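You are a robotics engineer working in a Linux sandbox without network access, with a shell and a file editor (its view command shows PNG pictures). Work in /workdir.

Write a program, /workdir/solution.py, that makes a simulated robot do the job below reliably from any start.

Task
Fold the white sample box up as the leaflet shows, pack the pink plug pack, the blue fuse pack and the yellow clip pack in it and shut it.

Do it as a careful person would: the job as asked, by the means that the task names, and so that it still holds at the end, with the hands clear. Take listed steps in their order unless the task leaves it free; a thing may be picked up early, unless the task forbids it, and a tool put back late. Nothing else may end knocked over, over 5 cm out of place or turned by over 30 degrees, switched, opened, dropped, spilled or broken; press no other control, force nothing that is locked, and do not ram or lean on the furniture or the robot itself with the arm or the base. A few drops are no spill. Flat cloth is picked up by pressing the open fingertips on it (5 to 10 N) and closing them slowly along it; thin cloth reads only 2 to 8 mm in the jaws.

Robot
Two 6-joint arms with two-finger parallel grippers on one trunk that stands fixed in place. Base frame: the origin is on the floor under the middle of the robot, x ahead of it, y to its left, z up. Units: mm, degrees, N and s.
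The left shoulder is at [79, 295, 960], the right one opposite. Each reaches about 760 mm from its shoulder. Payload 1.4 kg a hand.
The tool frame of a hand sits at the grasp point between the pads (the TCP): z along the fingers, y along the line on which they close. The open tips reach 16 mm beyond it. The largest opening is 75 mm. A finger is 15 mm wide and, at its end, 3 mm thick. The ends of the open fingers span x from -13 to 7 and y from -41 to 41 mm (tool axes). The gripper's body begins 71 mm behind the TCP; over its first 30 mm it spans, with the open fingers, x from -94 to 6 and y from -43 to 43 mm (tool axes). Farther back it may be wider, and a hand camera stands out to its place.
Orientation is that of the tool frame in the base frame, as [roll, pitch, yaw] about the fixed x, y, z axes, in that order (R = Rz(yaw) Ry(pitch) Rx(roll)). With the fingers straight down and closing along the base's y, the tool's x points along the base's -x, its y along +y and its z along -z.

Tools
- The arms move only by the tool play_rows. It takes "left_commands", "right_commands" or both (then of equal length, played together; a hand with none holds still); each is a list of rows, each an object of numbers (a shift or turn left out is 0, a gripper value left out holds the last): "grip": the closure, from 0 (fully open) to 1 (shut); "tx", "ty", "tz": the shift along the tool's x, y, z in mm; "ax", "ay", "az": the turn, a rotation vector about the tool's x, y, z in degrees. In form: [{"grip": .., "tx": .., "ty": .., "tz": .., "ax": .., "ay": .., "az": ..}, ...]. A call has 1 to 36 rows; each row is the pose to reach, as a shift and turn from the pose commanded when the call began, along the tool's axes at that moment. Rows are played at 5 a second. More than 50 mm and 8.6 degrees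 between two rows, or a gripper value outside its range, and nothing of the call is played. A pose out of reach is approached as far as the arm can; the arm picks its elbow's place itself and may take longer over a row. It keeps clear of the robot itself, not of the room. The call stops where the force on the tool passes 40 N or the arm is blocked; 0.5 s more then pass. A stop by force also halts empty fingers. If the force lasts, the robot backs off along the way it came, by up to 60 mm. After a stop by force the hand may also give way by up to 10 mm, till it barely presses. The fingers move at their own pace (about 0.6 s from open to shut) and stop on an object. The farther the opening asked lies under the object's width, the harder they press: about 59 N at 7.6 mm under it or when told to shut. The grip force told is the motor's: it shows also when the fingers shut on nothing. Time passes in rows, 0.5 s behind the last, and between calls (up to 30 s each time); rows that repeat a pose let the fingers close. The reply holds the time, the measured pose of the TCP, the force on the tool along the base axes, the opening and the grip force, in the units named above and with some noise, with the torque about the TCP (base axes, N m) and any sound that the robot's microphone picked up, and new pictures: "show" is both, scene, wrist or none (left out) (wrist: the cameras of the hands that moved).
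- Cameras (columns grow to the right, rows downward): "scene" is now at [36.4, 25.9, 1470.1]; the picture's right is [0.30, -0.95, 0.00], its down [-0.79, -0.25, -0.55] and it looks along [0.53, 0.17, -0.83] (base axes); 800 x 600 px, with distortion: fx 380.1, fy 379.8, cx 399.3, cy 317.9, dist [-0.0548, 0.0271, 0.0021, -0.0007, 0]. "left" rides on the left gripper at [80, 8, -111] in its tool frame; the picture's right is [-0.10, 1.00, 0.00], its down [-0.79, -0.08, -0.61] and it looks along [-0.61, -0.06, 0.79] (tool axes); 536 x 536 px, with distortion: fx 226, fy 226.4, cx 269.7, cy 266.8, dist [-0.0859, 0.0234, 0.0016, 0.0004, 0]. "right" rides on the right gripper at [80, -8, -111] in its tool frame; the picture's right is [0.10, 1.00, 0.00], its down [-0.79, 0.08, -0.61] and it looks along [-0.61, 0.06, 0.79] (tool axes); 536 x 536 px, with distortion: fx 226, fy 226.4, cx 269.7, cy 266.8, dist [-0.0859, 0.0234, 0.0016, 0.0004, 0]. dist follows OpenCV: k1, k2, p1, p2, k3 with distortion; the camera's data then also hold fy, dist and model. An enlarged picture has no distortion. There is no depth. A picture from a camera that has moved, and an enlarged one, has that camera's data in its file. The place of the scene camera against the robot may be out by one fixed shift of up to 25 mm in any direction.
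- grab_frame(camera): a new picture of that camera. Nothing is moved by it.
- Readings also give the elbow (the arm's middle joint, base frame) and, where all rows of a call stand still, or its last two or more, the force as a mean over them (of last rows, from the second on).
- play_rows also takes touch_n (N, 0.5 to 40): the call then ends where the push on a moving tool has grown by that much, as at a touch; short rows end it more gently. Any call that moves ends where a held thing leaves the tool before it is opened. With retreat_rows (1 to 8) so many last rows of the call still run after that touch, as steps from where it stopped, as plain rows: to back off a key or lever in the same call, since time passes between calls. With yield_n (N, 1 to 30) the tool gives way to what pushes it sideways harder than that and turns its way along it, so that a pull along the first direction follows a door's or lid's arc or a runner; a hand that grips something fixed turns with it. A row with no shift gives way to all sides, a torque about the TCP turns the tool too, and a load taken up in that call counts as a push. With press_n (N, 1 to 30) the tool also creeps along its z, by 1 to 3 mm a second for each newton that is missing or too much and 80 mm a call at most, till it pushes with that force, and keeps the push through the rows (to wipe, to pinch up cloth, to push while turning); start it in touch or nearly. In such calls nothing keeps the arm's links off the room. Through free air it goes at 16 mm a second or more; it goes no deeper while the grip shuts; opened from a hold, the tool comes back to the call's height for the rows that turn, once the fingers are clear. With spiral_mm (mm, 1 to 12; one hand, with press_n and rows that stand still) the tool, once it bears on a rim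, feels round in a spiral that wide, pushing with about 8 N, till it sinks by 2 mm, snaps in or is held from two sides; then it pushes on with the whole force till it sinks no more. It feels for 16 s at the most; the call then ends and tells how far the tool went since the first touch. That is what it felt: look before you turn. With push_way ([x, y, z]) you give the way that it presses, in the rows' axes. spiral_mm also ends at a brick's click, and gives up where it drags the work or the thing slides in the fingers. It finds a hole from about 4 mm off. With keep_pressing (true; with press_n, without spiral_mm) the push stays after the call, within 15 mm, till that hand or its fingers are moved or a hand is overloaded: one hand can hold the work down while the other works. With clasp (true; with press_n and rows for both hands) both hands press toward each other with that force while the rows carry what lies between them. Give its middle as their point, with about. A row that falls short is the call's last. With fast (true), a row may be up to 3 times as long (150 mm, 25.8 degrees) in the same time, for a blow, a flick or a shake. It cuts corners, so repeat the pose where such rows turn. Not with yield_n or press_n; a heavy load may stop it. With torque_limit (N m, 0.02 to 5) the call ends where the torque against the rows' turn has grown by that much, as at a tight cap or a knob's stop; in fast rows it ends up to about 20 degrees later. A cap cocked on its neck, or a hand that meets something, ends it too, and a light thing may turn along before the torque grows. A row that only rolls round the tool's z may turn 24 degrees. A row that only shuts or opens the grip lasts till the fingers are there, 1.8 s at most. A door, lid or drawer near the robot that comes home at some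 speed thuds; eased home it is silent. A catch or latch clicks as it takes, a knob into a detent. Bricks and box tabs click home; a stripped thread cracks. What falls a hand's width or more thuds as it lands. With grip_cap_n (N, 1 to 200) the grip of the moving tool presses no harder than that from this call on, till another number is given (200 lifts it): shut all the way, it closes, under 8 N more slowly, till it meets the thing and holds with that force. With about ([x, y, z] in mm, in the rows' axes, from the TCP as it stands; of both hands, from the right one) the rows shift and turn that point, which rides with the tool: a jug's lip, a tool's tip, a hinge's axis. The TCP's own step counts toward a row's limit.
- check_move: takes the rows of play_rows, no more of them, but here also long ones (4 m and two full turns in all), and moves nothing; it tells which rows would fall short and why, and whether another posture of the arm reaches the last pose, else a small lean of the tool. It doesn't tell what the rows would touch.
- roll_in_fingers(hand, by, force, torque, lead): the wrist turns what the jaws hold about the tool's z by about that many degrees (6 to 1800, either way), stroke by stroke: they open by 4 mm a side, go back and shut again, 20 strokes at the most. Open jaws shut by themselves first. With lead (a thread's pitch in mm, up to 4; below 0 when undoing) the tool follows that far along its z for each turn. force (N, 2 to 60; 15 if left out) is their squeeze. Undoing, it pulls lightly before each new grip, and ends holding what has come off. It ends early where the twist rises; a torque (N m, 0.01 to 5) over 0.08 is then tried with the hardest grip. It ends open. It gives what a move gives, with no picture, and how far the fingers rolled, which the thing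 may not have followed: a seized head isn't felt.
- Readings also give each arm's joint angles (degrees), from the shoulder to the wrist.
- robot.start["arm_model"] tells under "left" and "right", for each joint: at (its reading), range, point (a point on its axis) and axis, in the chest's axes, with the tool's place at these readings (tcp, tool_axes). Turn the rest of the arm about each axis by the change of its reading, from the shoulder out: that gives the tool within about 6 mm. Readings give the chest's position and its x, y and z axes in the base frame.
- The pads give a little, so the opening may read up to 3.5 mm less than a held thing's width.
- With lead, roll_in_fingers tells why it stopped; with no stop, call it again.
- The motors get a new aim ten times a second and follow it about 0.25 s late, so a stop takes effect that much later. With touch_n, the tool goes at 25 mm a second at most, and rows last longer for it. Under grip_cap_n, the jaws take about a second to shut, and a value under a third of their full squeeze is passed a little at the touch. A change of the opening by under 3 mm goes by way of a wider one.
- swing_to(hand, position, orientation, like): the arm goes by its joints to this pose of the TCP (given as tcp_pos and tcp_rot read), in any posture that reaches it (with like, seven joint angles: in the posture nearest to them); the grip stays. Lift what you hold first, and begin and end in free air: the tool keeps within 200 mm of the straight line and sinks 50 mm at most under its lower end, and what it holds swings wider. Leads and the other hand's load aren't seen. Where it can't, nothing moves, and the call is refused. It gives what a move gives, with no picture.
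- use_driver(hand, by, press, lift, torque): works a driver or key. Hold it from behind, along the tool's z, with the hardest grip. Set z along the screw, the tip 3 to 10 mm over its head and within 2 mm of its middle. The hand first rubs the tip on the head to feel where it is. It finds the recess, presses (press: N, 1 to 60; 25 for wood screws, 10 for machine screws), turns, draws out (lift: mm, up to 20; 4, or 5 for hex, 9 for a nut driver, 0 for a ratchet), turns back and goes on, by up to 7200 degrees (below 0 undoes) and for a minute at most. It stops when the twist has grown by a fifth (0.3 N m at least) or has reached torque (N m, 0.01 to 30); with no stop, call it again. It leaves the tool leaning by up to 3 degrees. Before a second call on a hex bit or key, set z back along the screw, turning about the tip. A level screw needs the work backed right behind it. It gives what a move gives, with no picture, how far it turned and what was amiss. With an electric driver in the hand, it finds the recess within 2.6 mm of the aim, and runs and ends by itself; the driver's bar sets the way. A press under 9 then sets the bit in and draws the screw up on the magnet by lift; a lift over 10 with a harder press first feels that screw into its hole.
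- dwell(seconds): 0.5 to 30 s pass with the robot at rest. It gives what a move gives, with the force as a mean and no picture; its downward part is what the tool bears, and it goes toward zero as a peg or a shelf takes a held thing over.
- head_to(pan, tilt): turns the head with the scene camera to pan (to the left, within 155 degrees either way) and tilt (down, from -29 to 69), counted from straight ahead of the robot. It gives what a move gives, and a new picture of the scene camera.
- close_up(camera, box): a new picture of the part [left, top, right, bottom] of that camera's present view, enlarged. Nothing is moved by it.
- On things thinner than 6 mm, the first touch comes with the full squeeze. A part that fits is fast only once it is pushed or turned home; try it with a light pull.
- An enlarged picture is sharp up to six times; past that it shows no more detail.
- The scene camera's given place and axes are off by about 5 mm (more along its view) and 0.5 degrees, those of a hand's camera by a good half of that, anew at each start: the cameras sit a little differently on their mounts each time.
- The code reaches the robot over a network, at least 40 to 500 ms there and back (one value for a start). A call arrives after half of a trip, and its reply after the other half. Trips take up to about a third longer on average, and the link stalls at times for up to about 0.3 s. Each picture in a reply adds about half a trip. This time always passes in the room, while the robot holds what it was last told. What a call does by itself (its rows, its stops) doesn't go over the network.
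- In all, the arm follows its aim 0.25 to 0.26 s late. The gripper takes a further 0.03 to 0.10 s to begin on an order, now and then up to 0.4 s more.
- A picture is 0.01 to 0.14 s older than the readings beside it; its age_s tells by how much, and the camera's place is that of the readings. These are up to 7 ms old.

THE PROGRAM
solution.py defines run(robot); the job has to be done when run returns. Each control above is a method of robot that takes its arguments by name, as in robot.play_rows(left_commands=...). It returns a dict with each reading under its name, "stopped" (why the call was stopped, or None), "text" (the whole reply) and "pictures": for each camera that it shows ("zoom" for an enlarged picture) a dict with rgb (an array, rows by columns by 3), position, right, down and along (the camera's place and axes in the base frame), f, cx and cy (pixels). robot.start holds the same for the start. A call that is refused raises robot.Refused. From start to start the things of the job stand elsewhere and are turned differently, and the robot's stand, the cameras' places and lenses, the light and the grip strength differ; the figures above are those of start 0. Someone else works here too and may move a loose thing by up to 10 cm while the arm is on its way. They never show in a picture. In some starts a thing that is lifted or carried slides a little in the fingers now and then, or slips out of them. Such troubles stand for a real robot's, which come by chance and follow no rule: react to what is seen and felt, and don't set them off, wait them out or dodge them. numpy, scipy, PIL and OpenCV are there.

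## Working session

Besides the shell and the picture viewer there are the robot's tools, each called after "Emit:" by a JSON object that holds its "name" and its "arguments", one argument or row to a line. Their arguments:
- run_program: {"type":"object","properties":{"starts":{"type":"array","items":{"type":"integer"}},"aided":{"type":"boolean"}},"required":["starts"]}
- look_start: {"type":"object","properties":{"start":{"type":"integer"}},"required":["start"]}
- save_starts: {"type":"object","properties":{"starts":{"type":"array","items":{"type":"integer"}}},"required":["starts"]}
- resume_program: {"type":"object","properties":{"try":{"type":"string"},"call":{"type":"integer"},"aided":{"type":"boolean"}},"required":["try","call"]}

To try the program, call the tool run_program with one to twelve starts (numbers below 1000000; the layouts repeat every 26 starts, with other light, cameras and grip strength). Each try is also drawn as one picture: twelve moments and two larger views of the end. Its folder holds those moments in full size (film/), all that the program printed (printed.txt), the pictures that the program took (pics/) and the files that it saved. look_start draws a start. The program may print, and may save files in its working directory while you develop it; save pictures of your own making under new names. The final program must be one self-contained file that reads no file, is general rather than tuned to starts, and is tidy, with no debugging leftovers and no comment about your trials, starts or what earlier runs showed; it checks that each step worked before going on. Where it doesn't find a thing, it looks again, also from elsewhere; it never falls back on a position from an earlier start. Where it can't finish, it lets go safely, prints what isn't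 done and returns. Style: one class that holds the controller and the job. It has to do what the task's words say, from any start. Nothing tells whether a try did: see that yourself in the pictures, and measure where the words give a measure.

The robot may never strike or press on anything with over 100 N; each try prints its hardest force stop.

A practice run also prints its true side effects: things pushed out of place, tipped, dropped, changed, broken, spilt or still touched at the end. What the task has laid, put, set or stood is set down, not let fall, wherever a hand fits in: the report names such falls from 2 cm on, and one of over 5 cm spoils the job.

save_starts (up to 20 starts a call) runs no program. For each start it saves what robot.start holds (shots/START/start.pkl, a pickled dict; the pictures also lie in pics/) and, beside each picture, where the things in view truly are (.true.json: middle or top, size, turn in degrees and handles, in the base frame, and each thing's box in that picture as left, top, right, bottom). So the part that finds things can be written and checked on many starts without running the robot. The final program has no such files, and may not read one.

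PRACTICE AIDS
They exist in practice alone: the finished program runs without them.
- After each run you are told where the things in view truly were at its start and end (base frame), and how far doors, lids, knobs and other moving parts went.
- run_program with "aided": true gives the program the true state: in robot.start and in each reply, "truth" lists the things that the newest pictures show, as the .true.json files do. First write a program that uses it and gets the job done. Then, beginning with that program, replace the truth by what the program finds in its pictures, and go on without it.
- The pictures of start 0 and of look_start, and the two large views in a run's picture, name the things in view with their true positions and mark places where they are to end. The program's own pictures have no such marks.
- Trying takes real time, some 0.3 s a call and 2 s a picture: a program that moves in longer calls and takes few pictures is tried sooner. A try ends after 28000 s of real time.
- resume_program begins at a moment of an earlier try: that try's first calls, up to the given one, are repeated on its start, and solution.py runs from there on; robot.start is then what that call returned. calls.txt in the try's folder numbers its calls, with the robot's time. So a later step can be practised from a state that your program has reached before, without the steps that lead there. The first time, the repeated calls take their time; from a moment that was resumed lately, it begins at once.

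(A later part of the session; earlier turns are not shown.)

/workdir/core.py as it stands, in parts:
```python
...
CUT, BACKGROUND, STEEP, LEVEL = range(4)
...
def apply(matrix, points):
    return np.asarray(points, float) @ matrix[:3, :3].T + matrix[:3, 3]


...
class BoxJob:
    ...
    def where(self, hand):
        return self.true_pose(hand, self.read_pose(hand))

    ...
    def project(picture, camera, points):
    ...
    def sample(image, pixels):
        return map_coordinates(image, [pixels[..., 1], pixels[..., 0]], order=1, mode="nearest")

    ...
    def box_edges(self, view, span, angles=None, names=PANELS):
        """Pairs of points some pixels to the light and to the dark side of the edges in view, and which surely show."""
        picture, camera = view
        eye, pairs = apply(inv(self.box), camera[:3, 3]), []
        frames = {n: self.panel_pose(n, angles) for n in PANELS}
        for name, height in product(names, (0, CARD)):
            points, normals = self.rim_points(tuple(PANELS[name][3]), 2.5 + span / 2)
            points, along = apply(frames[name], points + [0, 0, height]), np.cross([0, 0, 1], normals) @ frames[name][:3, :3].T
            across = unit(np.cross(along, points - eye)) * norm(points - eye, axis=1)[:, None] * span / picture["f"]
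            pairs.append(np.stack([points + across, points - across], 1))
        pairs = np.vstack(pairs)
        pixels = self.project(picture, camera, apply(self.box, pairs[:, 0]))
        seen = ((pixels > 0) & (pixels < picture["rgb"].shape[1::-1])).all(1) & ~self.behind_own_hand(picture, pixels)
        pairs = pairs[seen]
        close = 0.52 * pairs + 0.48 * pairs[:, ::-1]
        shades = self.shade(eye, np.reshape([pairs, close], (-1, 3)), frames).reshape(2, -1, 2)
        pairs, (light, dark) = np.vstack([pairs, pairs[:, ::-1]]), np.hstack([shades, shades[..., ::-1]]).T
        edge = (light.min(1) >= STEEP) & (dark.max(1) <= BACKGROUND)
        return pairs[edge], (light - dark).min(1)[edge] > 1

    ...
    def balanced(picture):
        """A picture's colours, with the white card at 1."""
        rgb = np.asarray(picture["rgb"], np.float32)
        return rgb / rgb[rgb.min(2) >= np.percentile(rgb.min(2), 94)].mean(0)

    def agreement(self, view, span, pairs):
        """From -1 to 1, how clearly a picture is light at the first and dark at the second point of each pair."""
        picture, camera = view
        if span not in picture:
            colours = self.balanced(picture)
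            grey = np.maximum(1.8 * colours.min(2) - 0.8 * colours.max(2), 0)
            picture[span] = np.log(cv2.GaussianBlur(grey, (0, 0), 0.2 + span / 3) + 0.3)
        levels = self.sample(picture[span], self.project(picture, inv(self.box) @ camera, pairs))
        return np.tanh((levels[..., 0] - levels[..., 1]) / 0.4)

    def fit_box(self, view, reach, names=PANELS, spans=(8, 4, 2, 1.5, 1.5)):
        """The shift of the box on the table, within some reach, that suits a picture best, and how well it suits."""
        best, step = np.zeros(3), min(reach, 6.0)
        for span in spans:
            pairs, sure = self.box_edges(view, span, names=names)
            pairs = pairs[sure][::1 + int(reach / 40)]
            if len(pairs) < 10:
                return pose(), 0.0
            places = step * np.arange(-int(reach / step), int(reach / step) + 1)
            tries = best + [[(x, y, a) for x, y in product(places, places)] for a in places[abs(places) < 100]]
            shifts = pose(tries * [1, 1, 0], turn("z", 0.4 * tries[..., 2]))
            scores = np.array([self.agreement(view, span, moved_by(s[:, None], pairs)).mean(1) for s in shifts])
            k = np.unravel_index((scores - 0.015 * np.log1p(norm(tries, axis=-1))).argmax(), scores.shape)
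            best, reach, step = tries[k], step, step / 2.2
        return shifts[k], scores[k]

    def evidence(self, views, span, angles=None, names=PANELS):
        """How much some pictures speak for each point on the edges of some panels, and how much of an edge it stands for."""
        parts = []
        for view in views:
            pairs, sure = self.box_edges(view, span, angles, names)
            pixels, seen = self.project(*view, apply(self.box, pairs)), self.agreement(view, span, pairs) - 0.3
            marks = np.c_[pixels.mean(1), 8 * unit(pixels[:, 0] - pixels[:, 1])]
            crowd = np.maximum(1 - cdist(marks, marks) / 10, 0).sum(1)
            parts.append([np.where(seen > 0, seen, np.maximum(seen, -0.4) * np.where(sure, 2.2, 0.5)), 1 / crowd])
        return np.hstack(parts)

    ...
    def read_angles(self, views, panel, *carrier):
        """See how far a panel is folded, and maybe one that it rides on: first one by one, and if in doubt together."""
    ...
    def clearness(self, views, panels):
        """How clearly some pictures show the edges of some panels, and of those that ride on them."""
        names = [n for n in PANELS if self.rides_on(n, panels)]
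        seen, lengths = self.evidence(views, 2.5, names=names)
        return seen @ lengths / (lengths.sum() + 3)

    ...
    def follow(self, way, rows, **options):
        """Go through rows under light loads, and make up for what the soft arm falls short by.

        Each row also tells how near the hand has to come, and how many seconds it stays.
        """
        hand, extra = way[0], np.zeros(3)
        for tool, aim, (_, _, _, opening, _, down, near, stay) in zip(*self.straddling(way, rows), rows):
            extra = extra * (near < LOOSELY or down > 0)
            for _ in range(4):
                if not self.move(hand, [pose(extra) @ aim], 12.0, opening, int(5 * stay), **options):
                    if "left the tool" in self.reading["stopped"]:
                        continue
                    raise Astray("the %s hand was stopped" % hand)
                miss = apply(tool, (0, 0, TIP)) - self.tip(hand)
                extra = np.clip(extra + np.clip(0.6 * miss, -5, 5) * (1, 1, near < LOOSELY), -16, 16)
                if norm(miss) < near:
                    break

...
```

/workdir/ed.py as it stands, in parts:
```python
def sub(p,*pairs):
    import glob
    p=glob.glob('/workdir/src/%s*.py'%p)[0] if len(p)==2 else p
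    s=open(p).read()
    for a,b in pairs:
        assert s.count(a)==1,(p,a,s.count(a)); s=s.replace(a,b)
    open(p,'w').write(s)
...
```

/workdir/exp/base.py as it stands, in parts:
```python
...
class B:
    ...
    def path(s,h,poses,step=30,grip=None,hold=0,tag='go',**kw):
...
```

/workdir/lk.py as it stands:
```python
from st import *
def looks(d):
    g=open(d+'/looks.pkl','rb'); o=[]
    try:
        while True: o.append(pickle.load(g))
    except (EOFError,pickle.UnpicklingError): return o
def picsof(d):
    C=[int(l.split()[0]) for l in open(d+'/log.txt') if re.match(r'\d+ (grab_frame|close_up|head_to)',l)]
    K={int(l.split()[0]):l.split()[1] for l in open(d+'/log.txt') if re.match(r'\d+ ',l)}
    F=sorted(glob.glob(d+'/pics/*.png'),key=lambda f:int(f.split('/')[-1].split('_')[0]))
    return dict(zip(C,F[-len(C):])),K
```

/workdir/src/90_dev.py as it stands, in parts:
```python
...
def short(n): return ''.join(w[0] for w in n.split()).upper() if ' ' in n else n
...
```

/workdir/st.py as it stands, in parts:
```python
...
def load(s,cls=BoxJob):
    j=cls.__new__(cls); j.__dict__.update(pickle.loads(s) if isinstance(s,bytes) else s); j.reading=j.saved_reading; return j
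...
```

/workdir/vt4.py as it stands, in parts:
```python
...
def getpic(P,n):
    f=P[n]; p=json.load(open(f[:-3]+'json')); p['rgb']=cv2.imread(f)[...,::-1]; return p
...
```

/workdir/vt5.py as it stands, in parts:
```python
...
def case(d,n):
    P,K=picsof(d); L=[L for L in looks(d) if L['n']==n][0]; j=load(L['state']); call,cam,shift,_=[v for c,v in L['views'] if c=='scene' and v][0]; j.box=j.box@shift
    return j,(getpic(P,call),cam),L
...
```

```bash
cd /workdir; cat st.py vt4.py vt5.py; grep -h 'LOOK.* c[0-9-]' runs/074_start*/log.txt | grep 'rim=' | grep 'front=' | sed 's/\[.*\]//; s/LOOK t[0-9/]*//' | cut -c1-100 | paste - - | expand -t 70
```

```text
import glob
open('/workdir/core.py','w').write(''.join(open(p).read() for p in sorted(glob.glob('/workdir/src/[0-8]*.py'))))
from core import *
import pickle,re,json,time,sys
np.set_printoptions(precision=1,suppress=True,linewidth=200)
def short(n): return ''.join(w[0] for w in n.split()).upper() if ' ' in n else n
def states(d):
    g=open(d+'/states.pkl','rb'); o={}
    try:
        while True:
            k,s=pickle.load(g); o[k]=s
    except (EOFError,pickle.UnpicklingError): return o
def load(s,cls=BoxJob):
    j=cls.__new__(cls); j.__dict__.update(pickle.loads(s) if isinstance(s,bytes) else s); j.reading=j.saved_reading; return j
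def at(d,n,cls=BoxJob):
    S=states(d); return load(S[max(k for k in S if k<=n)],cls)
def pic(d,n):
    C=[int(l.split()[0]) for l in open(d+'/log.txt') if re.match(r'\d+ (grab_frame|close_up|head_to)',l)]; F=sorted(glob.glob(d+'/pics/*.png'),key=lambda f:int(f.split('/')[-1].split('_')[0]))
    f=F[-len(C):][C.index(n)]; p=json.load(open(f[:-3]+'json')); p['rgb']=cv2.imread(f)[...,::-1]; return p,f.split('_')[-1][:-4]
def draw(j,view,f=None,span=1.5):
    im=np.ascontiguousarray(view[0]['rgb'][...,::-1]); P=j.box_edges(view,span)[0]
    for u in j.project(view[0],view[1],apply(j.box,P.mean(1))): cv2.circle(im,(int(u[0]*16),int(u[1]*16)),20,(0,0,255),-1,cv2.LINE_AA,4)
    if f: cv2.imwrite(f,im)
    return im
from lk import *
from multiprocessing import Pool
def getpic(P,n):
    f=P[n]; p=json.load(open(f[:-3]+'json')); p['rgb']=cv2.imread(f)[...,::-1]; return p
def one(d):
    P,K=picsof(d); out=[]; ang=None
    for L in looks(d):
        if not L['panels']: continue
        v=[v for c,v in L['views'] if c=='scene' and v]
        if not v: continue
        j=load(L['state']); call,cam,shift,_=v[0]; j.box=j.box@shift; view=getpic(P,call),cam
        if ang and 'front' not in L['panels']: j.angle=ang
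        t=time.time(); j.read_angles([view],*L['panels']); ang=j.angle
        out.append('%d:'%L['n']+','.join('%s%.0f'%(short(n),j.angle[n])+('(%.0f)'%L['got'][n] if abs(L['got'][n]-j.angle[n])>4 else '')+('/%.0f'%L['truth'][n] if n in L['truth'] else '') for n in L['panels'])+' c%.0f'%(100*j.clearness([view],L['panels'])))
    return d[5:]+' '+' '.join(out)
if __name__=='__main__':
    with Pool(4) as p:
        for l in p.map(one,sorted(glob.glob('runs/'+sys.argv[1]))): print(l)
from vt4 import *
def case(d,n):
    P,K=picsof(d); L=[L for L in looks(d) if L['n']==n][0]; j=load(L['state']); call,cam,shift,_=[v for c,v in L['views'] if c=='scene' and v][0]; j.box=j.box@shift
    return j,(getpic(P,call),cam),L
def crop(j,view,c,ang,S=2,w=110,h=150,span=1.5):
    c=j.project(view[0],view[1],apply(j.box,c)).astype(int); o=np.maximum(c-[w,h],0); im=np.zeros((2*h,2*w,3),np.uint8); s=view[0]['rgb'][o[1]:o[1]+2*h,o[0]:o[0]+2*w,::-1]; im[:s.shape[0],:s.shape[1]]=s
    b=cv2.resize(im,None,fx=S,fy=S,interpolation=cv2.INTER_CUBIC)
    if ang is not None:
        P,sure=j.box_edges(view,span,ang); e=j.evidence([view],span,ang)
        for p,a in zip((j.project(view[0],view[1],apply(j.box,P.mean(1)))-o+.5)*S,e): cv2.circle(b,tuple(p.astype(int)),2,(0,200,0) if a>0 else (0,0,255),-1)
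    return b
# 288  0.75 0.57 c0.26  front=43 rim=12                               # 378  0.56 0.6 0.59 c0.30  front=88 rim=91 
# 314  0.81 0.45 c-0.26  front=106 rim=62                             # 415  0.58 0.59 0.41 c0.12  front=46 rim=60 
# 511  0.59 0.61 0.41 c0.17  front=54 rim=56                          # 606  0.5 0.52 0.42 c0.12  front=51 rim=56 
# 707  0.43 0.49 0.44 c-0.02  front=38 rim=65                         # 710  0.68 0.61 c0.07  front=38 rim=100 
# 208  0.81 0.7 c0.42  front=4 rim=6                                  # 228  0.8 0.72 c0.41  front=4 rim=6 
# 262  0.75 0.72 c0.28  front=46 rim=8                                # 335  0.58 0.61 0.53 c0.30  front=92 rim=57 
# 422  0.53 0.53 0.51 c0.12  front=83 rim=79                          # 278  0.77 0.71 c0.17  front=49 rim=12 
# 365  0.75 0.69 c0.44  front=91 rim=94                               # 314  0.83 0.62 c0.24  front=44 rim=8 
# 394  0.62 0.67 0.47 c0.49  front=91 rim=90                          # 244  0.79 0.68 c0.07  front=51 rim=8 
# 321  0.45 0.59 0.52 c-0.07  front=55 rim=56                         # 423  0.33 0.51 0.49 0.46 c0.13  front=44 rim=68 
# 528  0.5 0.52 0.45 c-0.10  front=35 rim=65                          # 641  0.56 0.58 0.36 c0.28  front=43 rim=48 
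# 644  0.78 0.65 c0.27  front=43 rim=48                               # 260  0.79 0.49 c0.33  front=50 rim=8 
# 346  0.71 0.28 c0.27  front=94 rim=90                               # 398  0.72 0.49 c0.22  front=90 rim=90 
# 213  0.85 0.31 c0.54  front=1 rim=8                                 # 233  0.85 0.3 c0.55  front=1 rim=8 
# 251  0.85 0.45 c0.55  front=1 rim=8                                 # 254  0.85 0.46 c0.55  front=1 rim=8 
# 279  0.86 0.71 c0.53  front=2 rim=6                                 # 300  0.86 0.72 c0.56  front=2 rim=6 
# 342  0.81 0.71 c0.25  front=54 rim=6                                # 421  0.57 0.59 0.51 c0.20  front=52 rim=56 
# 515  0.87 0.57 c0.46  front=91 rim=89                               # 282  0.76 0.68 c0.29  front=44 rim=12 
# 361  0.68 0.7 c0.43  front=89 rim=90                                # 225  0.77 0.56 c0.38  front=2 rim=7 
# 243  0.76 0.56 c0.37  front=1 rim=8                                 # 261  0.76 0.56 c0.38  front=1 rim=8 
# 264  0.78 0.56 c0.38  front=1 rim=8                                 # 284  0.76 0.6 c-0.25  front=96 rim=68 
# 393  0.58 0.59 0.41 c-0.12  front=96 rim=90                         # 467  0.48 0.55 0.44 c-0.25  front=95 rim=101 
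# 534  0.49 0.51 0.47 c-0.39  front=91 rim=44 FBE=86/71               # 635  0.63 0.62 0.55 c0.36  front=90 rim=90 FBE=86/73 
```

```bash
cd /workdir; cat > /tmp/v.py <<'E'
import sys; sys.path.insert(0,'/workdir')
from vt5 import *
def crop2(j,view,c,ang,S=2,w=125,h=125,span=2.5):
    c=j.project(view[0],view[1],apply(j.box,c)).astype(int); o=np.maximum(c-[w,h],0); im=np.zeros((2*h,2*w,3),np.uint8); s=view[0]['rgb'][o[1]:o[1]+2*h,o[0]:o[0]+2*w,::-1]; im[:s.shape[0],:s.shape[1]]=s
    b=cv2.resize(im,None,fx=S,fy=S,interpolation=cv2.INTER_CUBIC)
    if ang is not None:
        N=['front','rim','inner']; P,sure=j.box_edges(view,span,ang,N); e=j.evidence([view],span,ang,N)[0]
        for p,a in zip((j.project(view[0],view[1],apply(j.box,P.mean(1)))-o+.5)*S,e): cv2.circle(b,tuple(p.astype(int)),2,(0,200,0) if a>0 else (0,0,255),-1)
    return b
rows=[]
for d,n,f in (('074_start1',314,51),('074_start9',284,46),('074_start3',244,51)):
    j,v,L=case('runs/'+d,n); print(v[0]['rgb'].shape,j.angle['front'],j.angle['rim'])
    print([(a,round(float(np.dot(*j.evidence([v],2.5,{'front':a,'rim':8}))),1)) for a in range(25,70,5)], np.dot(*j.evidence([v],2.5,L['got'])))
    rows.append(np.vstack([crop2(j,v,(0,-70,30),None),crop2(j,v,(0,-70,30),{'front':f,'rim':8})]))
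cv2.imwrite('pics/m.jpg',np.hstack(rows))
E
python3 /tmp/v.py; ./tf 074_start9 264 290
```

```text
(602, 800, 3) 46 8.25
[(25, 89.2), (30, 90.8), (35, 93.5), (40, 87.5), (45, 95.4), (50, 95.5), (55, 97.2), (60, 93.8), (65, 95.3)] 108.41636764619808
(602, 800, 3) 46 9.75
[(25, 81.8), (30, 89.6), (35, 86.8), (40, 90.8), (45, 85.1), (50, 86.0), (55, 85.8), (60, 87.1), (65, 87.4)] 105.27655820953379
(602, 800, 3) 46 8.25
[(25, 99.8), (30, 106.9), (35, 106.0), (40, 105.9), (45, 108.7), (50, 114.7), (55, 109.8), (60, 108.4), (65, 106.1)] 123.47767849798586
264 r [9.5 -126.3 26.4][-2 -2 0] w0 f8 r30 i10 E87 81 S81 74 | 266 r [9.2 -118.5 39.3][-0 -2 -1] w0 f18 r31 i10 E87 81 S81 74 
268 r [9.3 -109.5 52.1][6 -2 -2] w0 f32 r29 i8 E87 81 S81 74 | 270 r [8.8 -95.6 63.1][-1 -2 0] w0 f47 r28 i8 E87 81 S81 74 
272 r [6.8 -76.4 68.9][3 -2 0] w0 f65 r27 i8 E87 81 S81 74 | 274 r [3.5 -54.9 68.1][-0 -2 1] w0 f85 r26 i7 E88 88 S81 73 
276 r [7.3 -86.9 67.5][6 -1 -0] w0 f62 r19 i4 E87 82 S81 73 | 278 r [5.3 -127.6 63 ][-4 0 0] w0 f44 r17 i3 E87 82 S81 73 
284 LOOK t840/859/118 0.76 0.6 c-0.25 [-80 -20.1 -2.9] f96 r68 | press 2
286 l [-1.6 34.4 61.7][-0 -0 -0] w75 f44 r17 i3 E87 82 S81 73 | 288 l [-5.4 33.1 60.7][0 0 0] w75 f44 r17 i3 E87 82 S81 73 
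290 l [-6.5 32.6 60.6][0 -0 -1] w75 f44 r17 i3 E87 82 S81 73 | 
```

View /workdir/pics/m.jpg

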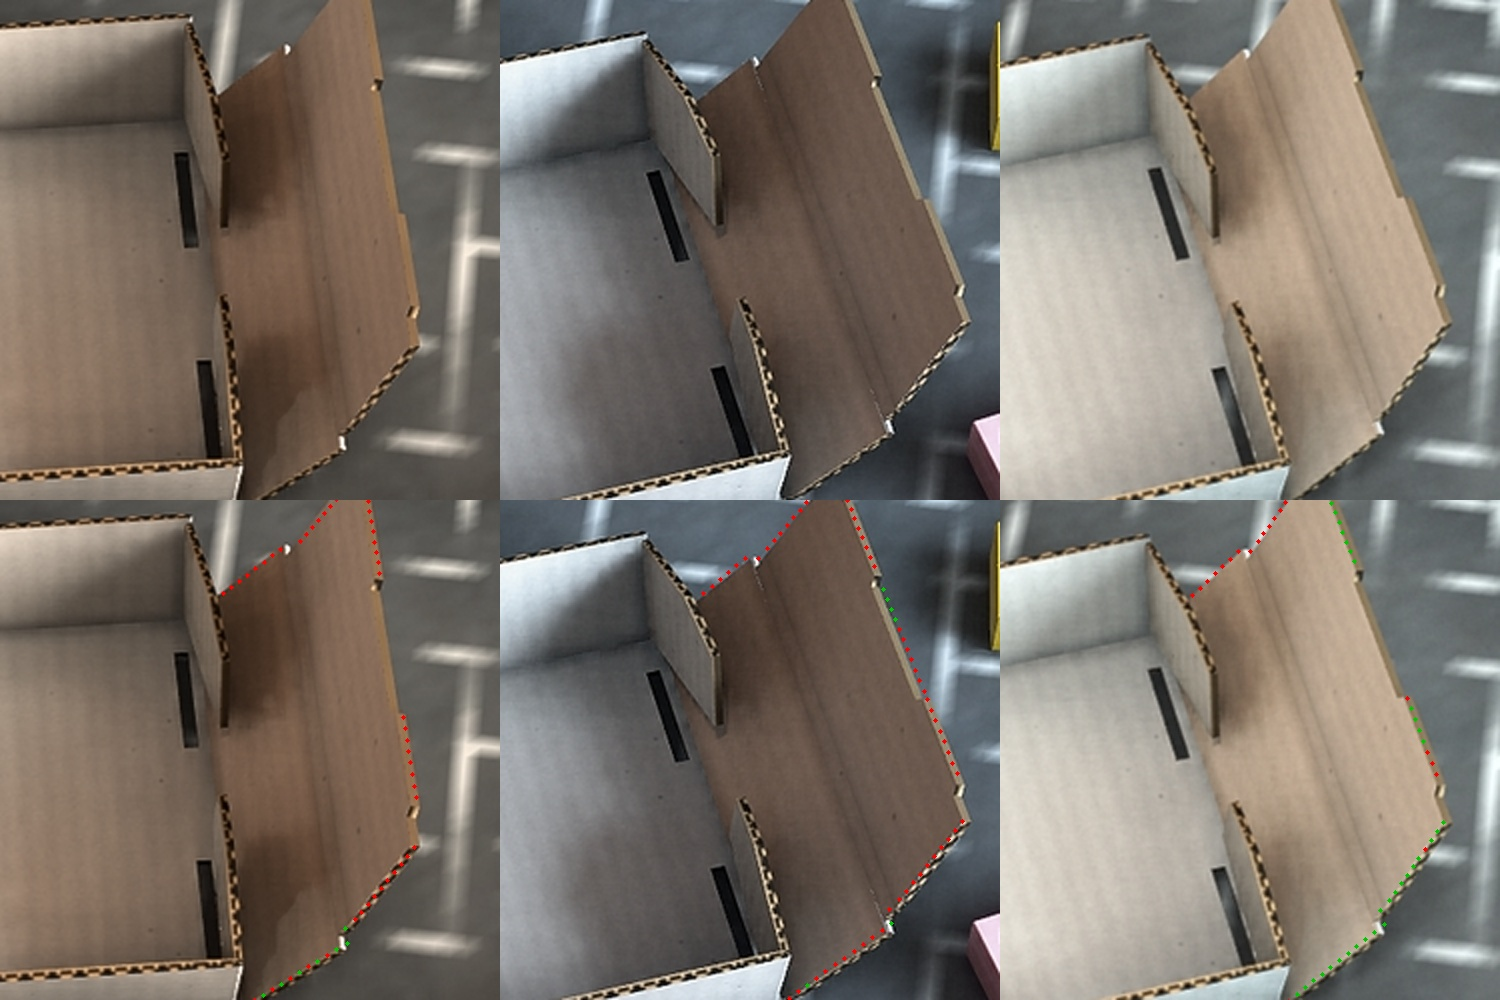

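```bash
cd /workdir; cp -r src src_ctx12; cat > vt6.py <<'E'
# offline replay of read_angles with both recorded views; truth from looks and from the last traces
from lk import *
from vt4 import getpic
from multiprocessing import Pool
def traced(d):
    T={}; cur={}
    for l in open(d+'/log.txt'):
        m=re.match(r'# (\d+) +[lr] \[',l)
        if m: cur.update({k:float(v) for k,v in re.findall(r'(front|rim|inner|back|lid|flap)=(-?\d+)',l)})
        m=re.match(r'# (\d+) LOOK',l)
        if m:
            t=dict(cur)
            if 'rim' in t and 'inner' in t: t['rim']=(t['rim']+t.pop('inner'))/2
            T[int(m[1])]=t; cur={}
    return T
def cases(d):
    P,K=picsof(d); TR=traced(d)
    for L in looks(d):
        v=[v for c,v in L['views'] if c=='scene' and v]; w=[v for c,v in L['views'] if c=='left' and v]
        if not L['panels'] or not v or v[-1][3]<=0.4: continue
        if len(v)==2: v=v[:1]
        j=load(L['state']); b0=j.box; call,cam,shift,_=v[-1]; j.box=b0@shift; views=[(getpic(P,call),cam)]
        if w and w[-1][3]>0.5: views.append((getpic(P,w[-1][0]),j.box@inv(b0@w[-1][2])@w[-1][1]))
        yield j,views,L,{**TR.get(L['n'],{}),**L['truth']}
def one(d):
    out=[]
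    for j,views,L,T in cases(d):
        if len(sys.argv)>2 and not re.search(sys.argv[2],','.join(L['panels'])): continue
        j.read_angles(views,*L['panels'])
        out.append((d[5:],L['n'],L['panels'],[j.angle[n] for n in L['panels']],[L['got'][n] for n in L['panels']],[T.get(n,np.nan) for n in L['panels']],j.clearness(views,L['panels'])))
    return out
if __name__=='__main__':
    with Pool(4) as p: R=sum(p.map(one,sorted(glob.glob('runs/'+sys.argv[1]))),[])
    E=[]
    for d,n,P,a,g,t,c in R:
        a,g,t=map(np.array,(a,g,t)); e=np.nanmax(np.r_[0,abs(a-t)]); eo=np.nanmax(np.r_[0,abs(g-t)]); E.append((e,eo))
        if e>7 or eo>7 or abs(a-g).max()>7 or c<0.15: print(d,n,[short(x) for x in P],'new',a.round(),'old',g.round(),'true',t.round(),'c%.2f'%c)
    E=np.array(E); print(len(E),'bad new/old',(E>7).sum(0),'mean',np.minimum(E,7).mean(0).round(2).tolist(),'c pct',np.percentile([r[-1] for r in R],[2,10,50]).round(2).tolist())
E
grep -n 'def behind_own_hand' -A12 src/*.py | cut -d- -f3-; grep -n 'def enlarge' -A22 src/20_see.py; grep -n 'def sample' -A5 src/20_see.py; nproc; export OMP_NUM_THREADS=1 OPENBLAS_NUM_THREADS=1; time python3 vt6.py '074_*' '^[^l]'
```

```text
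src/20_see.py:144:    def behind_own_hand(picture, pixels):
        """Which pixels of a hand's camera its own gripper may cover."""
        x, y = abs(pixels[..., 0] - picture["cx"]) / picture["f"], (pixels[..., 1] - picture["cy"]) / picture["f"]
        return (y > -0.19) & (x < 0.52 + y) & picture.get("on hand", False)

    def find_blank(self):
        """Find the flat blank with the scene camera and lay the table frame on it."""
        for pan, tilt in ((8, 58), (35, 58), (-25, 58), (8, 42)):
            self.reading = self.robot.head_to(pan=pan, tilt=tilt)
            self.lens["scene"] = self.reading["pictures"]["scene"]
            score, guess = self.search_blank(self.lens["scene"])
            if score < 15:
                continue
41:    def enlarge(self, points, camera="scene"):
42-        """An enlarged picture that holds these points of the table frame, and its camera in that frame."""
43-        whole = self.lens[camera]
44-        place = self.camera_place(camera, whole) if camera == "scene" else self.where(camera) @ self.mount[camera]
45-        pixels, size = self.project(whole, place, points), np.array(whole["rgb"].shape[1::-1])
46-        half = size * np.clip((np.ptp(pixels, axis=0) / size).max() * 0.55, 1 / 12, 0.5)
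47-        middle = np.clip((pixels.min(0) + pixels.max(0)) / 2, half, size - half)
48-        reply = self.robot.close_up(camera=camera, box=[int(v) for v in (*(middle - half), *(middle + half))])
49-        picture = {**reply["pictures"]["zoom"], "on hand": camera != "scene"}
50-        return picture, self.camera_place(camera, picture)
51-
52-    def hand_view(self, hand):
53-        """A picture of a hand's camera, and that camera in the table frame."""
54-        picture = {**self.robot.grab_frame(camera=hand)["pictures"][hand], "on hand": True}
55-        return picture, self.camera_place(hand, picture)
56-
57-    # ---------------------------------------------------------------- finding the flat blank
58-
59-    @staticmethod
60-    def blank_mask(xs, ys, yaw=0.0):
61-        """Which cells of a grid the flat blank covers."""
62-        mask = np.zeros((len(ys), len(xs)), np.uint8)
63-        for _, _, _, outline in PANELS.values():
25:    def sample(image, pixels):
26-        return map_coordinates(image, [pixels[..., 1], pixels[..., 0]], order=1, mode="nearest")
27-
28-    def top_view(self, picture, camera, image, xs, ys, height):
29-        """The image as seen from straight above on a level plane: rows along y, columns along x."""
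30-        x, y = np.meshgrid(xs, ys)
2
Still running in the background as job /tmp/bash_jobs.1000/48c2a4e85a00 (pid 14209).
```

```bash
tail -n +44 /tmp/bash_jobs.1000/48c2a4e85a00/stdout; cat /tmp/bash_jobs.1000/48c2a4e85a00/stderr
```

```text
074_start0 133 ['FS'] new [68.] old [68.] true [nan] c0.15
074_start0 188 ['FFE', 'FS'] new [86. 69.] old [86. 69.] true [nan nan] c0.15
074_start0 439 ['NW'] new [90.] old [90.] true [91.] c0.14
074_start0 473 ['FW'] new [84.] old [84.] true [84.] c0.08
074_start1 314 ['rim', 'front'] new [ 62. 106.] old [ 62. 106.] true [ 8. 51.] c-0.26
074_start1 415 ['rim', 'front'] new [60. 46.] old [60. 46.] true [56. 47.] c0.12
074_start1 606 ['rim', 'front'] new [56. 51.] old [56. 51.] true [54. 51.] c0.12
074_start1 707 ['rim', 'front'] new [65. 38.] old [65. 38.] true [50. 43.] c-0.02
074_start1 710 ['rim', 'front'] new [100.  38.] old [100.  38.] true [nan nan] c0.07
074_start10 335 ['rim', 'front'] new [57. 92.] old [57. 92.] true [89. 89.] c0.30
074_start10 422 ['rim', 'front'] new [79. 83.] old [79. 83.] true [90. 89.] c0.12
074_start12 68 ['NS'] new [70.] old [70.] true [72.] c0.13
074_start3 244 ['rim', 'front'] new [ 8. 51.] old [ 8. 51.] true [ 8. 51.] c0.04
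074_start3 321 ['rim', 'front'] new [56. 55.] old [56. 55.] true [58. 52.] c-0.01
074_start3 423 ['rim', 'front'] new [68. 44.] old [68. 44.] true [49. 48.] c0.13
074_start3 528 ['rim', 'front'] new [65. 35.] old [65. 35.] true [44. 41.] c-0.10
074_start6 69 ['NS'] new [54.] old [113.] true [52.] c0.12
074_start8 175 ['NFE', 'NS'] new [83. 72.] old [83. 72.] true [nan nan] c0.10
074_start9 68 ['NS'] new [30.] old [30.] true [32.] c0.10
074_start9 284 ['rim', 'front'] new [68. 96.] old [68. 96.] true [10. 44.] c-0.25
074_start9 393 ['rim', 'front'] new [90. 96.] old [90. 96.] true [39. 45.] c-0.12
074_start9 467 ['rim', 'front'] new [101.  95.] old [101.  95.] true [47. -0.] c-0.25
074_start9 534 ['rim', 'front'] new [44. 91.] old [44. 91.] true [46. -0.] c-0.39
339 bad new/old [10 11] mean [1.01, 1.01] c pct [-0.01, 0.2, 0.48]

real	11m28.510s
user	22m2.567s
sys	0m2.252s
```

```bash
cd /workdir; cat ed.py; python3 - <<'E'
from ed import *
sub('25',('''    def agreement(self, view, span, pairs):
        """From -1 to 1, how clearly a picture is light at the first and dark at the second point of each pair."""
        picture, camera = view
        if span not in picture:
            colours = self.balanced(picture)
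            grey = np.maximum(1.8 * colours.min(2) - 0.8 * colours.max(2), 0)
            picture[span] = np.log(cv2.GaussianBlur(grey, (0, 0), 0.2 + span / 3) + 0.3)
        levels = self.sample(picture[span], self.project(picture, inv(self.box) @ camera, pairs))
        return np.tanh((levels[..., 0] - levels[..., 1]) / 0.4)
''','''    def agreement(self, view, span, pairs, shaded=False):
        """From -1 to 1, how clearly a picture is light at the first and dark at the second point of each pair.

        Where the card may lie in shade, a change of tint will do as well.
        """
        picture, camera = view
        if span not in picture:
            colours = self.balanced(picture)
            grey = np.maximum(1.8 * colours.min(2) - 0.8 * colours.max(2), 0)
            grey, red, blue = (cv2.GaussianBlur(c, (0, 0), 0.2 + span / 3) for c in (grey, colours[..., 0], colours[..., 2]))
            picture[span] = np.log(grey + 0.3) / 0.4, np.log((red + 0.1) / (blue + 0.1)) / 0.25
        pixels = self.project(picture, inv(self.box) @ camera, pairs)
        lighter = self.sample(picture[span][0], pixels) @ [1, -1]
        if np.any(shaded):
            lighter = np.where(shaded, np.maximum(lighter, abs(self.sample(picture[span][1], pixels) @ [1, -1])), lighter)
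        return np.tanh(lighter)
'''),
('''        return pairs[edge], (light - dark).min(1)[edge] > 1''','''        return pairs[edge], (light - dark).min(1)[edge] > 1, light.min(1)[edge] == STEEP'''),
('''            pairs, sure = self.box_edges(view, span, names=names)''','''            pairs, sure, _ = self.box_edges(view, span, names=names)'''),
('''            pairs, sure = self.box_edges(view, span, angles, names)
            pixels, seen = self.project(*view, apply(self.box, pairs)), self.agreement(view, span, pairs) - 0.3''','''            pairs, sure, steep = self.box_edges(view, span, angles, names)
            pixels, seen = self.project(*view, apply(self.box, pairs)), self.agreement(view, span, pairs, steep) - 0.3'''))
E
sed -i 's/P,sure=j.box_edges/P,sure,_=j.box_edges/' vt5.py /tmp/v.py; sed -i 's/Pool(4)/Pool(2)/' vt6.py; export OMP_NUM_THREADS=1 OPENBLAS_NUM_THREADS=1; python3 /tmp/v.py; time python3 vt6.py '074_*' '^rim,front'
```

```text
def sub(p,*pairs):
    import glob
    p=glob.glob('/workdir/src/%s*.py'%p)[0] if len(p)==2 else p
    s=open(p).read()
    for a,b in pairs:
        assert s.count(a)==1,(p,a,s.count(a)); s=s.replace(a,b)
    open(p,'w').write(s)
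def cut(p,a,b,new):
    import glob
    p=glob.glob('/workdir/src/%s*.py'%p)[0] if len(p)==2 else p
    s=open(p).read(); assert s.count(a)==1,(a,s.count(a)); i=s.index(a); k=s.index(b,i+1) if b else len(s)
    open(p,'w').write(s[:i]+new+s[k:])
(602, 800, 3) 46 8.25
[(25, 90.8), (30, 94.4), (35, 97.1), (40, 92.1), (45, 111.1), (50, 129.0), (55, 109.3), (60, 105.3), (65, 106.2)] 111.56492463058149
(602, 800, 3) 46 9.75
[(25, 84.7), (30, 93.6), (35, 91.2), (40, 96.6), (45, 122.5), (50, 99.2), (55, 98.2), (60, 99.7), (65, 99.5)] 110.46249518837037
(602, 800, 3) 46 8.25
[(25, 101.0), (30, 109.4), (35, 109.0), (40, 109.3), (45, 116.8), (50, 137.6), (55, 115.4), (60, 113.3), (65, 112.3)] 133.14817901380897
074_start0 378 ['rim', 'front'] new [60. 88.] old [91. 88.] true [90. 89.] c0.38
074_start1 314 ['rim', 'front'] new [ 8. 50.] old [ 62. 106.] true [ 8. 51.] c0.35
074_start1 707 ['rim', 'front'] new [50. 42.] old [65. 38.] true [50. 43.] c0.35
074_start1 710 ['rim', 'front'] new [50. 43.] old [100.  38.] true [nan nan] c0.34
074_start10 335 ['rim', 'front'] new [87. 90.] old [57. 92.] true [89. 89.] c0.30
074_start10 422 ['rim', 'front'] new [81. 90.] old [79. 83.] true [90. 89.] c0.21
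074_start3 321 ['rim', 'front'] new [56. 54.] old [56. 55.] true [58. 52.] c0.10
074_start3 423 ['rim', 'front'] new [49. 48.] old [68. 44.] true [49. 48.] c0.37
074_start3 528 ['rim', 'front'] new [44. 42.] old [65. 35.] true [44. 41.] c0.38
074_start4 346 ['rim', 'front'] new [80. 89.] old [90. 94.] true [90. 90.] c0.36
074_start4 398 ['rim', 'front'] new [78. 93.] old [90. 90.] true [90. 89.] c0.35
074_start9 284 ['rim', 'front'] new [10. 43.] old [68. 96.] true [10. 44.] c0.40
074_start9 393 ['rim', 'front'] new [98. 45.] old [90. 96.] true [39. 45.] c0.25
074_start9 467 ['rim', 'front'] new [40. 94.] old [101.  95.] true [47. -0.] c-0.22
074_start9 534 ['rim', 'front'] new [45. 94.] old [44. 91.] true [46. -0.] c-0.22
074_start9 635 ['rim', 'front'] new [69. 91.] old [90. 90.] true [90. 89.] c0.41
46 bad new/old [ 8 10] mean [2.49, 2.67] c pct [-0.22, 0.23, 0.37]
real	3m35.184s
user	5m28.540s
sys	0m0.463s
```

```bash
cd /workdir; python3 - <<'E'
import re,glob,ast
from collections import Counter
C=Counter()
for d in sorted(glob.glob('runs/07[34]_*')):
    prev=None; pend=None
    for l in open(d+'/log.txt'):
        m=re.match(r'(\d+) (play_rows|dwell|swing_to) \S+ (\[\(.*?\)\]) \[(.*)',l)
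        if not m: continue
        F=[f[0][2] for f in ast.literal_eval(m[3])]
        if pend: print(*pend,F[pend[-1]]); pend=None
        s=re.search(r'stopped in row \d+ \((\w+) hand\): (.{20})',m[4])
        if s:
            o=0 if s[1]=='right' else 1; C[s[2]]+=1
            if prev and prev[o]>8 and C[s[2]]<400: pend=(d[5:],m[1],s[2],prev[o],F[o],o)
        prev=F
print(C)
E
sed -n 50,127p src/15_room.py
```

```text
074_start0 330 the held thing left  16.7 -0.1 0 1.4
074_start1 540 the held thing left  17.4 -0.6 0 0.7
074_start1 637 the held thing left  16.8 0.3 0 1.3
074_start10 199 the force on the too 20.6 -0.1 0 0.5
074_start10 219 the force on the too 20.5 2.1 0 0.8
074_start10 297 the held thing left  17.3 -0.1 0 1.3
074_start12 318 the held thing left  18.4 0.3 0 0.9
074_start2 354 the held thing left  19.3 0.4 0 1.0
074_start2 594 the held thing left  8.8 0.0 0 0.8
074_start3 275 the held thing left  19.4 0.4 0 0.6
074_start3 348 the held thing left  17.1 0.3 0 1.1
074_start3 458 the held thing left  18.0 0.8 0 0.7
074_start3 571 the held thing left  18.9 -0.2 0 1.7
074_start5 204 the force on the too 20.2 0.1 0 0.8
074_start5 224 the force on the too 18.7 1.5 0 1.0
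074_start5 242 the force on the too 19.7 4.7 0 4.2
074_start6 270 the force on the too 19.1 4.1 0 1.8
074_start6 291 the force on the too 20.0 1.0 0 0.8
074_start6 446 the held thing left  17.5 0.1 0 2.1
074_start7 318 the held thing left  19.3 0.1 0 0.5
074_start8 216 the force on the too 19.7 -0.3 0 0.0
074_start8 234 the force on the too 19.0 2.6 0 2.0
074_start8 252 the force on the too 20.2 5.5 0 4.5
074_start9 571 the held thing left  19.4 -0.1 0 2.6
Counter({'the held thing left ': 36, 'the force on the too': 23})

    def pack_gap(self, points, names=PACKS):
        """How far points of the box frame are from the nearest of some packs."""
        gaps = [norm(np.maximum(abs(apply(inv(place) @ self.box, points)) - size / 2, 0), axis=-1)
                for name, (place, size) in self.packs.items() if name in names]
        return np.min(gaps + [np.full(points.shape[:-1], np.inf)], 0)

    def card_gap(self, bulk, names=PANELS, angles=None):
        """The least distance from a hand's balls to some panels."""
        gaps = []
        for name in names:
            local = apply(inv(self.panel_pose(name, angles)), bulk[0])
            gaps.append(np.hypot(np.maximum(outside(PANELS[name][3], local), 0), local[..., 2] - CARD / 2) - CARD / 2 - bulk[1])
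        return np.min(gaps, (0, -1))

    def world_gap(self, bulk):
        """The least distance from a hand's balls to the robot's trunk and to what stands around the box."""
        centres, radii = apply(self.box, bulk[0]), bulk[1]
        base = apply(self.table, centres)
        trunk = np.hypot(np.maximum(base[..., 0] - TRUNK_FRONT, 0), np.maximum(base[..., 2] - TRUNK_TOP, 0))
        clutter = np.interp(norm(centres[..., :2], axis=-1), (150, 160, 290, 300), (0, 20, 20, 65))
        above = np.where(radii > 10, centres[..., 2] - clutter, np.inf)
        behind = -apply(inv(self.leaflet @ pose(rotation=turn("y", LEAFLET_LEAN))), centres)[..., 0]
        return (np.min([trunk, above, behind], 0) - radii).min(-1)

    def other_gap(self, hand, bulk):
        """The least distance from a hand's balls to the other hand, as it stands and as it is aimed."""
        hand = other(hand)
        return np.min([self.gap(bulk, self.bulk(hand, inv(self.box) @ tool, self.opening[hand]))
                       for tool in (self.where(hand), self.aim(hand))], 0)

    def reach_room(self, hand, tools):
        """How much room the joints have at poses in the box frame, weighed like a distance."""
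        joints = self.joints_for(hand, self.box @ tools)
        rooms, bend = 3 * np.minimum(joints - JOINT_LOW, JOINT_HIGH - joints), np.radians(joints[..., 2] - ELBOW_BEND)
        rooms[..., 2] = (UPPER_ARM + FOREARM) / 8 * bend * abs(bend) - 10
        return rooms.min(-1)

    def hand_room(self, hand, tools, opening):
        """How much room a hand has at some poses, in its joints and among what stands around."""
        return np.minimum(self.reach_room(hand, tools) - 3, self.world_gap(self.bulk(hand, tools, opening)))

    def travel(self, hand, goal, opening, within=2.5):
        """Go up, over the box and the other hand, and down to a pose in the box frame."""
        if self.holder == hand:
            self.let_up(hand)
        if hand in self.unsure or norm((self.aim(hand) - self.where(hand))[:3, 3]) > 12:
            self.regain(hand)
        start, frame = inv(self.box) @ self.aim(hand), inv(self.box) @ self.arm_base[hand]
        parked = self.inverse(hand, PARKED[hand]) + self.joint_error[hand]
        ways, height = [], max(self.box_points()[:, 2].max(), 20) + 55
        for detour in (0.0, 0.3, 0.6, 1.0):
            ends = [pose([0, 0, max(0, height - p[2, 3])]) @ p for p in (start, goal)]
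            a, b = self.within_range(self.inverse(hand, inv(frame) @ ends), 2)
            t = np.linspace(0, 1, 2 + int((abs(a - b).max() + detour * abs(a - parked).max()) / 14))[:, None]
            way = frame @ self.forward(hand, a + (b - a) * t + 4 * t * (1 - t) * detour * (parked - (a + b) / 2))
            bulk = self.bulk(hand, way, max(opening, self.opening[hand]))
            gaps = np.min([self.world_gap(bulk), self.other_gap(hand, bulk) - 10, self.card_gap(bulk)], 0)
            ways.append((min(gaps.min(), gaps[0] - 2, gaps[-1] - 2, 15), -detour, list(way)))
        way = max(ways, key=lambda w: w[:2])[2] + [goal]
        self.push(hand, way, 40.0, [self.opening[hand]] + [opening] * (len(way) - 1))
        self.settle(hand, within)

    def park(self, hand):
        if norm(self.command[hand][:3, 3] - PARKED[hand][:3, 3]) > 30:
            self.travel(hand, inv(self.box) @ self.true_pose(hand, PARKED[hand]), self.opening[hand], np.inf)

    def clear_hands(self):
        """Let go of whatever is gripped and park both hands, the holding one last."""
        for hand in sorted(HANDS, key=lambda h: h == self.holder) * 3:
            width = self.reading[hand + "_gripper_width"]
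            try:
                if width > self.opening[hand] + 2:
                    self.move(hand, [], opening=min(width + 12, FULL_OPENING), rest=3)
                self.park(hand)
            except (Astray, self.robot.Refused) as why:
                print("Parking again:", why)
```

```bash
cd /workdir; for s in 0 1 2 3 4 5 6 7 8 9 10 12; do grep -A14 'follow right \[ *64\. *62' runs/074_start$s/log.txt | grep '^# [0-9]* *r\|stopped\|follow' | sed 's/^# //; s/\[ */[/g; s/  */ /g; s/\. / /g; s/\.\]/]/g; s/ NFE.*//; s/front=/f/; s/rim=/r/; s/inner=/i/; s/.*stopped.*/STOP/; s/.*follow.*/@/; s/^[0-9]* r //; s/ F //; s/ w0//' | tr '\n' ' ' | tr '@' '\n' | cut -c1-175 | sed "s/^ /$s: /"; done | grep .
```

```text
(no output)
```

```bash
cd /workdir; cat > tw.py <<'E'
import re,sys,glob
# tw.py RUNS 'regex of follow row' nlines
for d in sorted(glob.glob('runs/'+sys.argv[1])):
    L=open(d+'/log.txt').read().split('\n')
    for i,l in enumerate(L):
        if 'follow' in l and re.search(sys.argv[2],re.sub(r'\s+',' ',l).replace('[ ','[')):
            o=[]
            for s in L[i+1:]:
                if len(o)>=int(sys.argv[3]) or 'LOOK' in s: break
                m=re.match(r'# (\d+) +[lr] \[ *(\S+) +(\S+) +(\S+) *\] F \[(.*?)\] w(\d+)(.*)',s)
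                if m:
                    a=dict(re.findall(r'(\w+)[= ](-?\d+)',m[7])); F=[int(float(x)) for x in m[5].split()]
                    o.append('(%.0f,%.1f|%d,%d)'%(float(m[3]),float(m[4]),F[1],F[2])+('w'+m[6])*(m[6]!='0')+''.join(k[0]+a[k] for k in ('front','rim','inner','back','lid','flap','tilt') if k in a))
                elif 'stopped' in s: o.append('LEFT' if 'left the' in s else 'STOP')
                elif 'click' in s: o.append('CLICK%d'%s.count('click'))
                elif 'follow' in s: o.append('|')
            print(d[14:],L[i+1].split()[0],*o)
E
python3 tw.py '074_*' '\[64\. 62' 8
```

```text
(no output)
```

```bash
cd /workdir; grep -h 'follow' runs/074_start5/log.txt | sort | uniq -c; python3 tw.py '074_*' '\[64 62' 7
```

```text
      6 #   follow right [  3.4  31.  -14.    0.    0.   -1.5]
      3 #   follow right [ 64  62 -35   0   0   0]
0 249 (-164,5.6|-1,1)f0r3i13 (-168,-7.1|-1,1)f0r3i13 (-146,-6.7|-4,4)f0r3i13 (-146,-5.7|-4,1)f0r3i13 (-145,-4.6|-1,-1)f0r3i13 (-144,-2.3|-3,-1)f0r4i14 (-119,31.1|-6,1)f17r14i29
1 275 (-166,5.4|-1,2)f0r10i3 (-166,4.9|-2,4)f0r10i3 (-150,5.3|-5,5)f-0r10i3 (-149,5.3|-6,4)f-0r10i3 (-121,33.4|-4,0)f15r28i13 (-121,31.9|-1,-2)f15r27i13 (-126,25.7|-1,0)f12r24i12
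10 195 (-164,2.2|-2,2)f0r5i7 (-164,0.5|-4,5)f0r5i7 STOP (-151,7.2|1,0)f1r7i9 STOP
10 215 (-164,3.3|-1,0)f1r7i9 (-164,1.3|-2,5)f1r7i9 STOP (-156,2.2|1,0)f1r7i9 STOP
10 233 (-165,3.6|0,1)f1r7i9 (-164,4.9|0,0)f1r7i9 (-164,1.3|-2,3)f1r7i9 (-145,1.5|-6,5)f-0r8i10 (-122,28.0|-4,0)f13r20i22 (-115,41.1|-3,-2)f28r16i17 (-106,52.0|-2,-3)f41r14i15
12 247 (-166,5.0|-1,1)f-0r2i19 (-166,3.4|-2,3)f-0r2i19 (-143,3.4|-2,3)f-0r2i20 (-125,32.4|-2,0)f11r11i34 (-117,46.4|-2,-2)f24r10i33 (-111,53.6|-2,-1)f32r10i33 (-98,64.5|0,0)f46r10i32
2 275 (-165,6.4|-1,0)f0r2i11 (-164,3.3|-3,4)f0r2i11 (-148,4.1|-7,3)f-0r2i11 (-148,4.1|-7,3)f-0r2i11 (-148,3.8|-6,5)f-0r2i11 (-148,3.8|-8,4)f-0r2i11 (-114,20.2|-5,-1)f14r15i28
3 211 (-167,7.4|-1,2)w1f0r10i2 (-166,5.2|-3,4)w1f0r10i2 (-148,4.1|-1,2)f-0r10i3 (-124,31.3|-3,0)f12r27i13 (-117,41.5|-2,-2)f22r25i11 (-110,52.1|-2,-2)f35r22i9 (-96,61.7|-2,-1)f50r22i9
4 225 (-169,6.0|-1,1)f0r0i12 (-168,1.5|-2,4)f0r0i12 (-148,2.2|-4,4)f-0r0i12 (-126,33.7|-5,0)f10r13i33 (-125,34.9|-2,-1)f13r12i30 (-126,31.0|-2,1)f12r11i29 (-120,39.8|-3,-1)f20r11i28
5 200 (-164,8.6|0,1)f0r1i12 (-164,5.6|-2,3)f0r1i12 STOP (-149,12.3|0,0)f1r3i14 STOP
5 220 (-166,7.5|-1,1)f1r3i14 (-166,6.1|-3,6)f1r3i14 STOP (-165,7.5|-1,1)f1r3i14 STOP
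5 238 (-168,7.4|0,1)f1r3i14 (-167,5.7|-6,8)f1r3i14 STOP (-164,7.3|0,0)f1r3i14 STOP
6 266 (-168,7.2|0,1)f0r2i11 (-167,5.5|-2,4)f0r2i11 STOP (-152,8.2|0,0)f0r2i11 STOP
6 287 (-167,8.5|0,0)f0r3i12 (-167,6.2|-3,6)f0r3i12 STOP (-160,7.8|0,1)f0r3i12 STOP
6 305 (-166,7.4|0,1)f0r3i12 (-165,6.2|-3,5)f0r3i12 (-148,6.4|-3,5)f0r3i13 (-128,30.3|-3,1)f9r14i28 (-126,30.5|-4,-3)f11r12i26 (-127,26.8|-3,0)f10r12i26 (-119,40.4|-4,1)f21r13i25
7 255 (-164,4.6|0,1)w1f0r5i19 (-164,3.8|-2,4)f0r5i19 (-140,4.6|-2,0)w1f0r7i21 (-123,26.0|-3,-2)f10r14i32 (-116,39.3|-2,-3)f22r14i32 (-109,48.9|-2,-1)f33r14i30 (-93,61.4|-3,0)f50r14i30
8 212 (-165,3.0|-2,3)f0r-0i12 (-164,2.5|-5,7)f0r-0i12 STOP (-156,8.3|0,0)f0r1i14 STOP
8 230 (-167,4.5|0,2)f0r1i14 (-166,3.4|-10,9)f0r1i14 STOP (-164,3.9|0,1)f0r1i14 STOP
8 248 (-164,5.7|-1,2)f0r1i14 (-164,2.9|-7,7)f0r1i14 STOP (-157,4.1|0,0)f0r1i14 STOP
9 257 (-164,7.9|0,1)f-0r14i1 (-164,1.4|-2,4)f-0r14i1 (-144,2.7|-3,2)f-0r15i2 (-126,26.4|-2,0)f8r30i10 (-118,39.3|-2,-1)f18r31i10 (-110,52.1|-2,-2)f32r29i8 (-96,63.1|-2,0)f47r28i8
```

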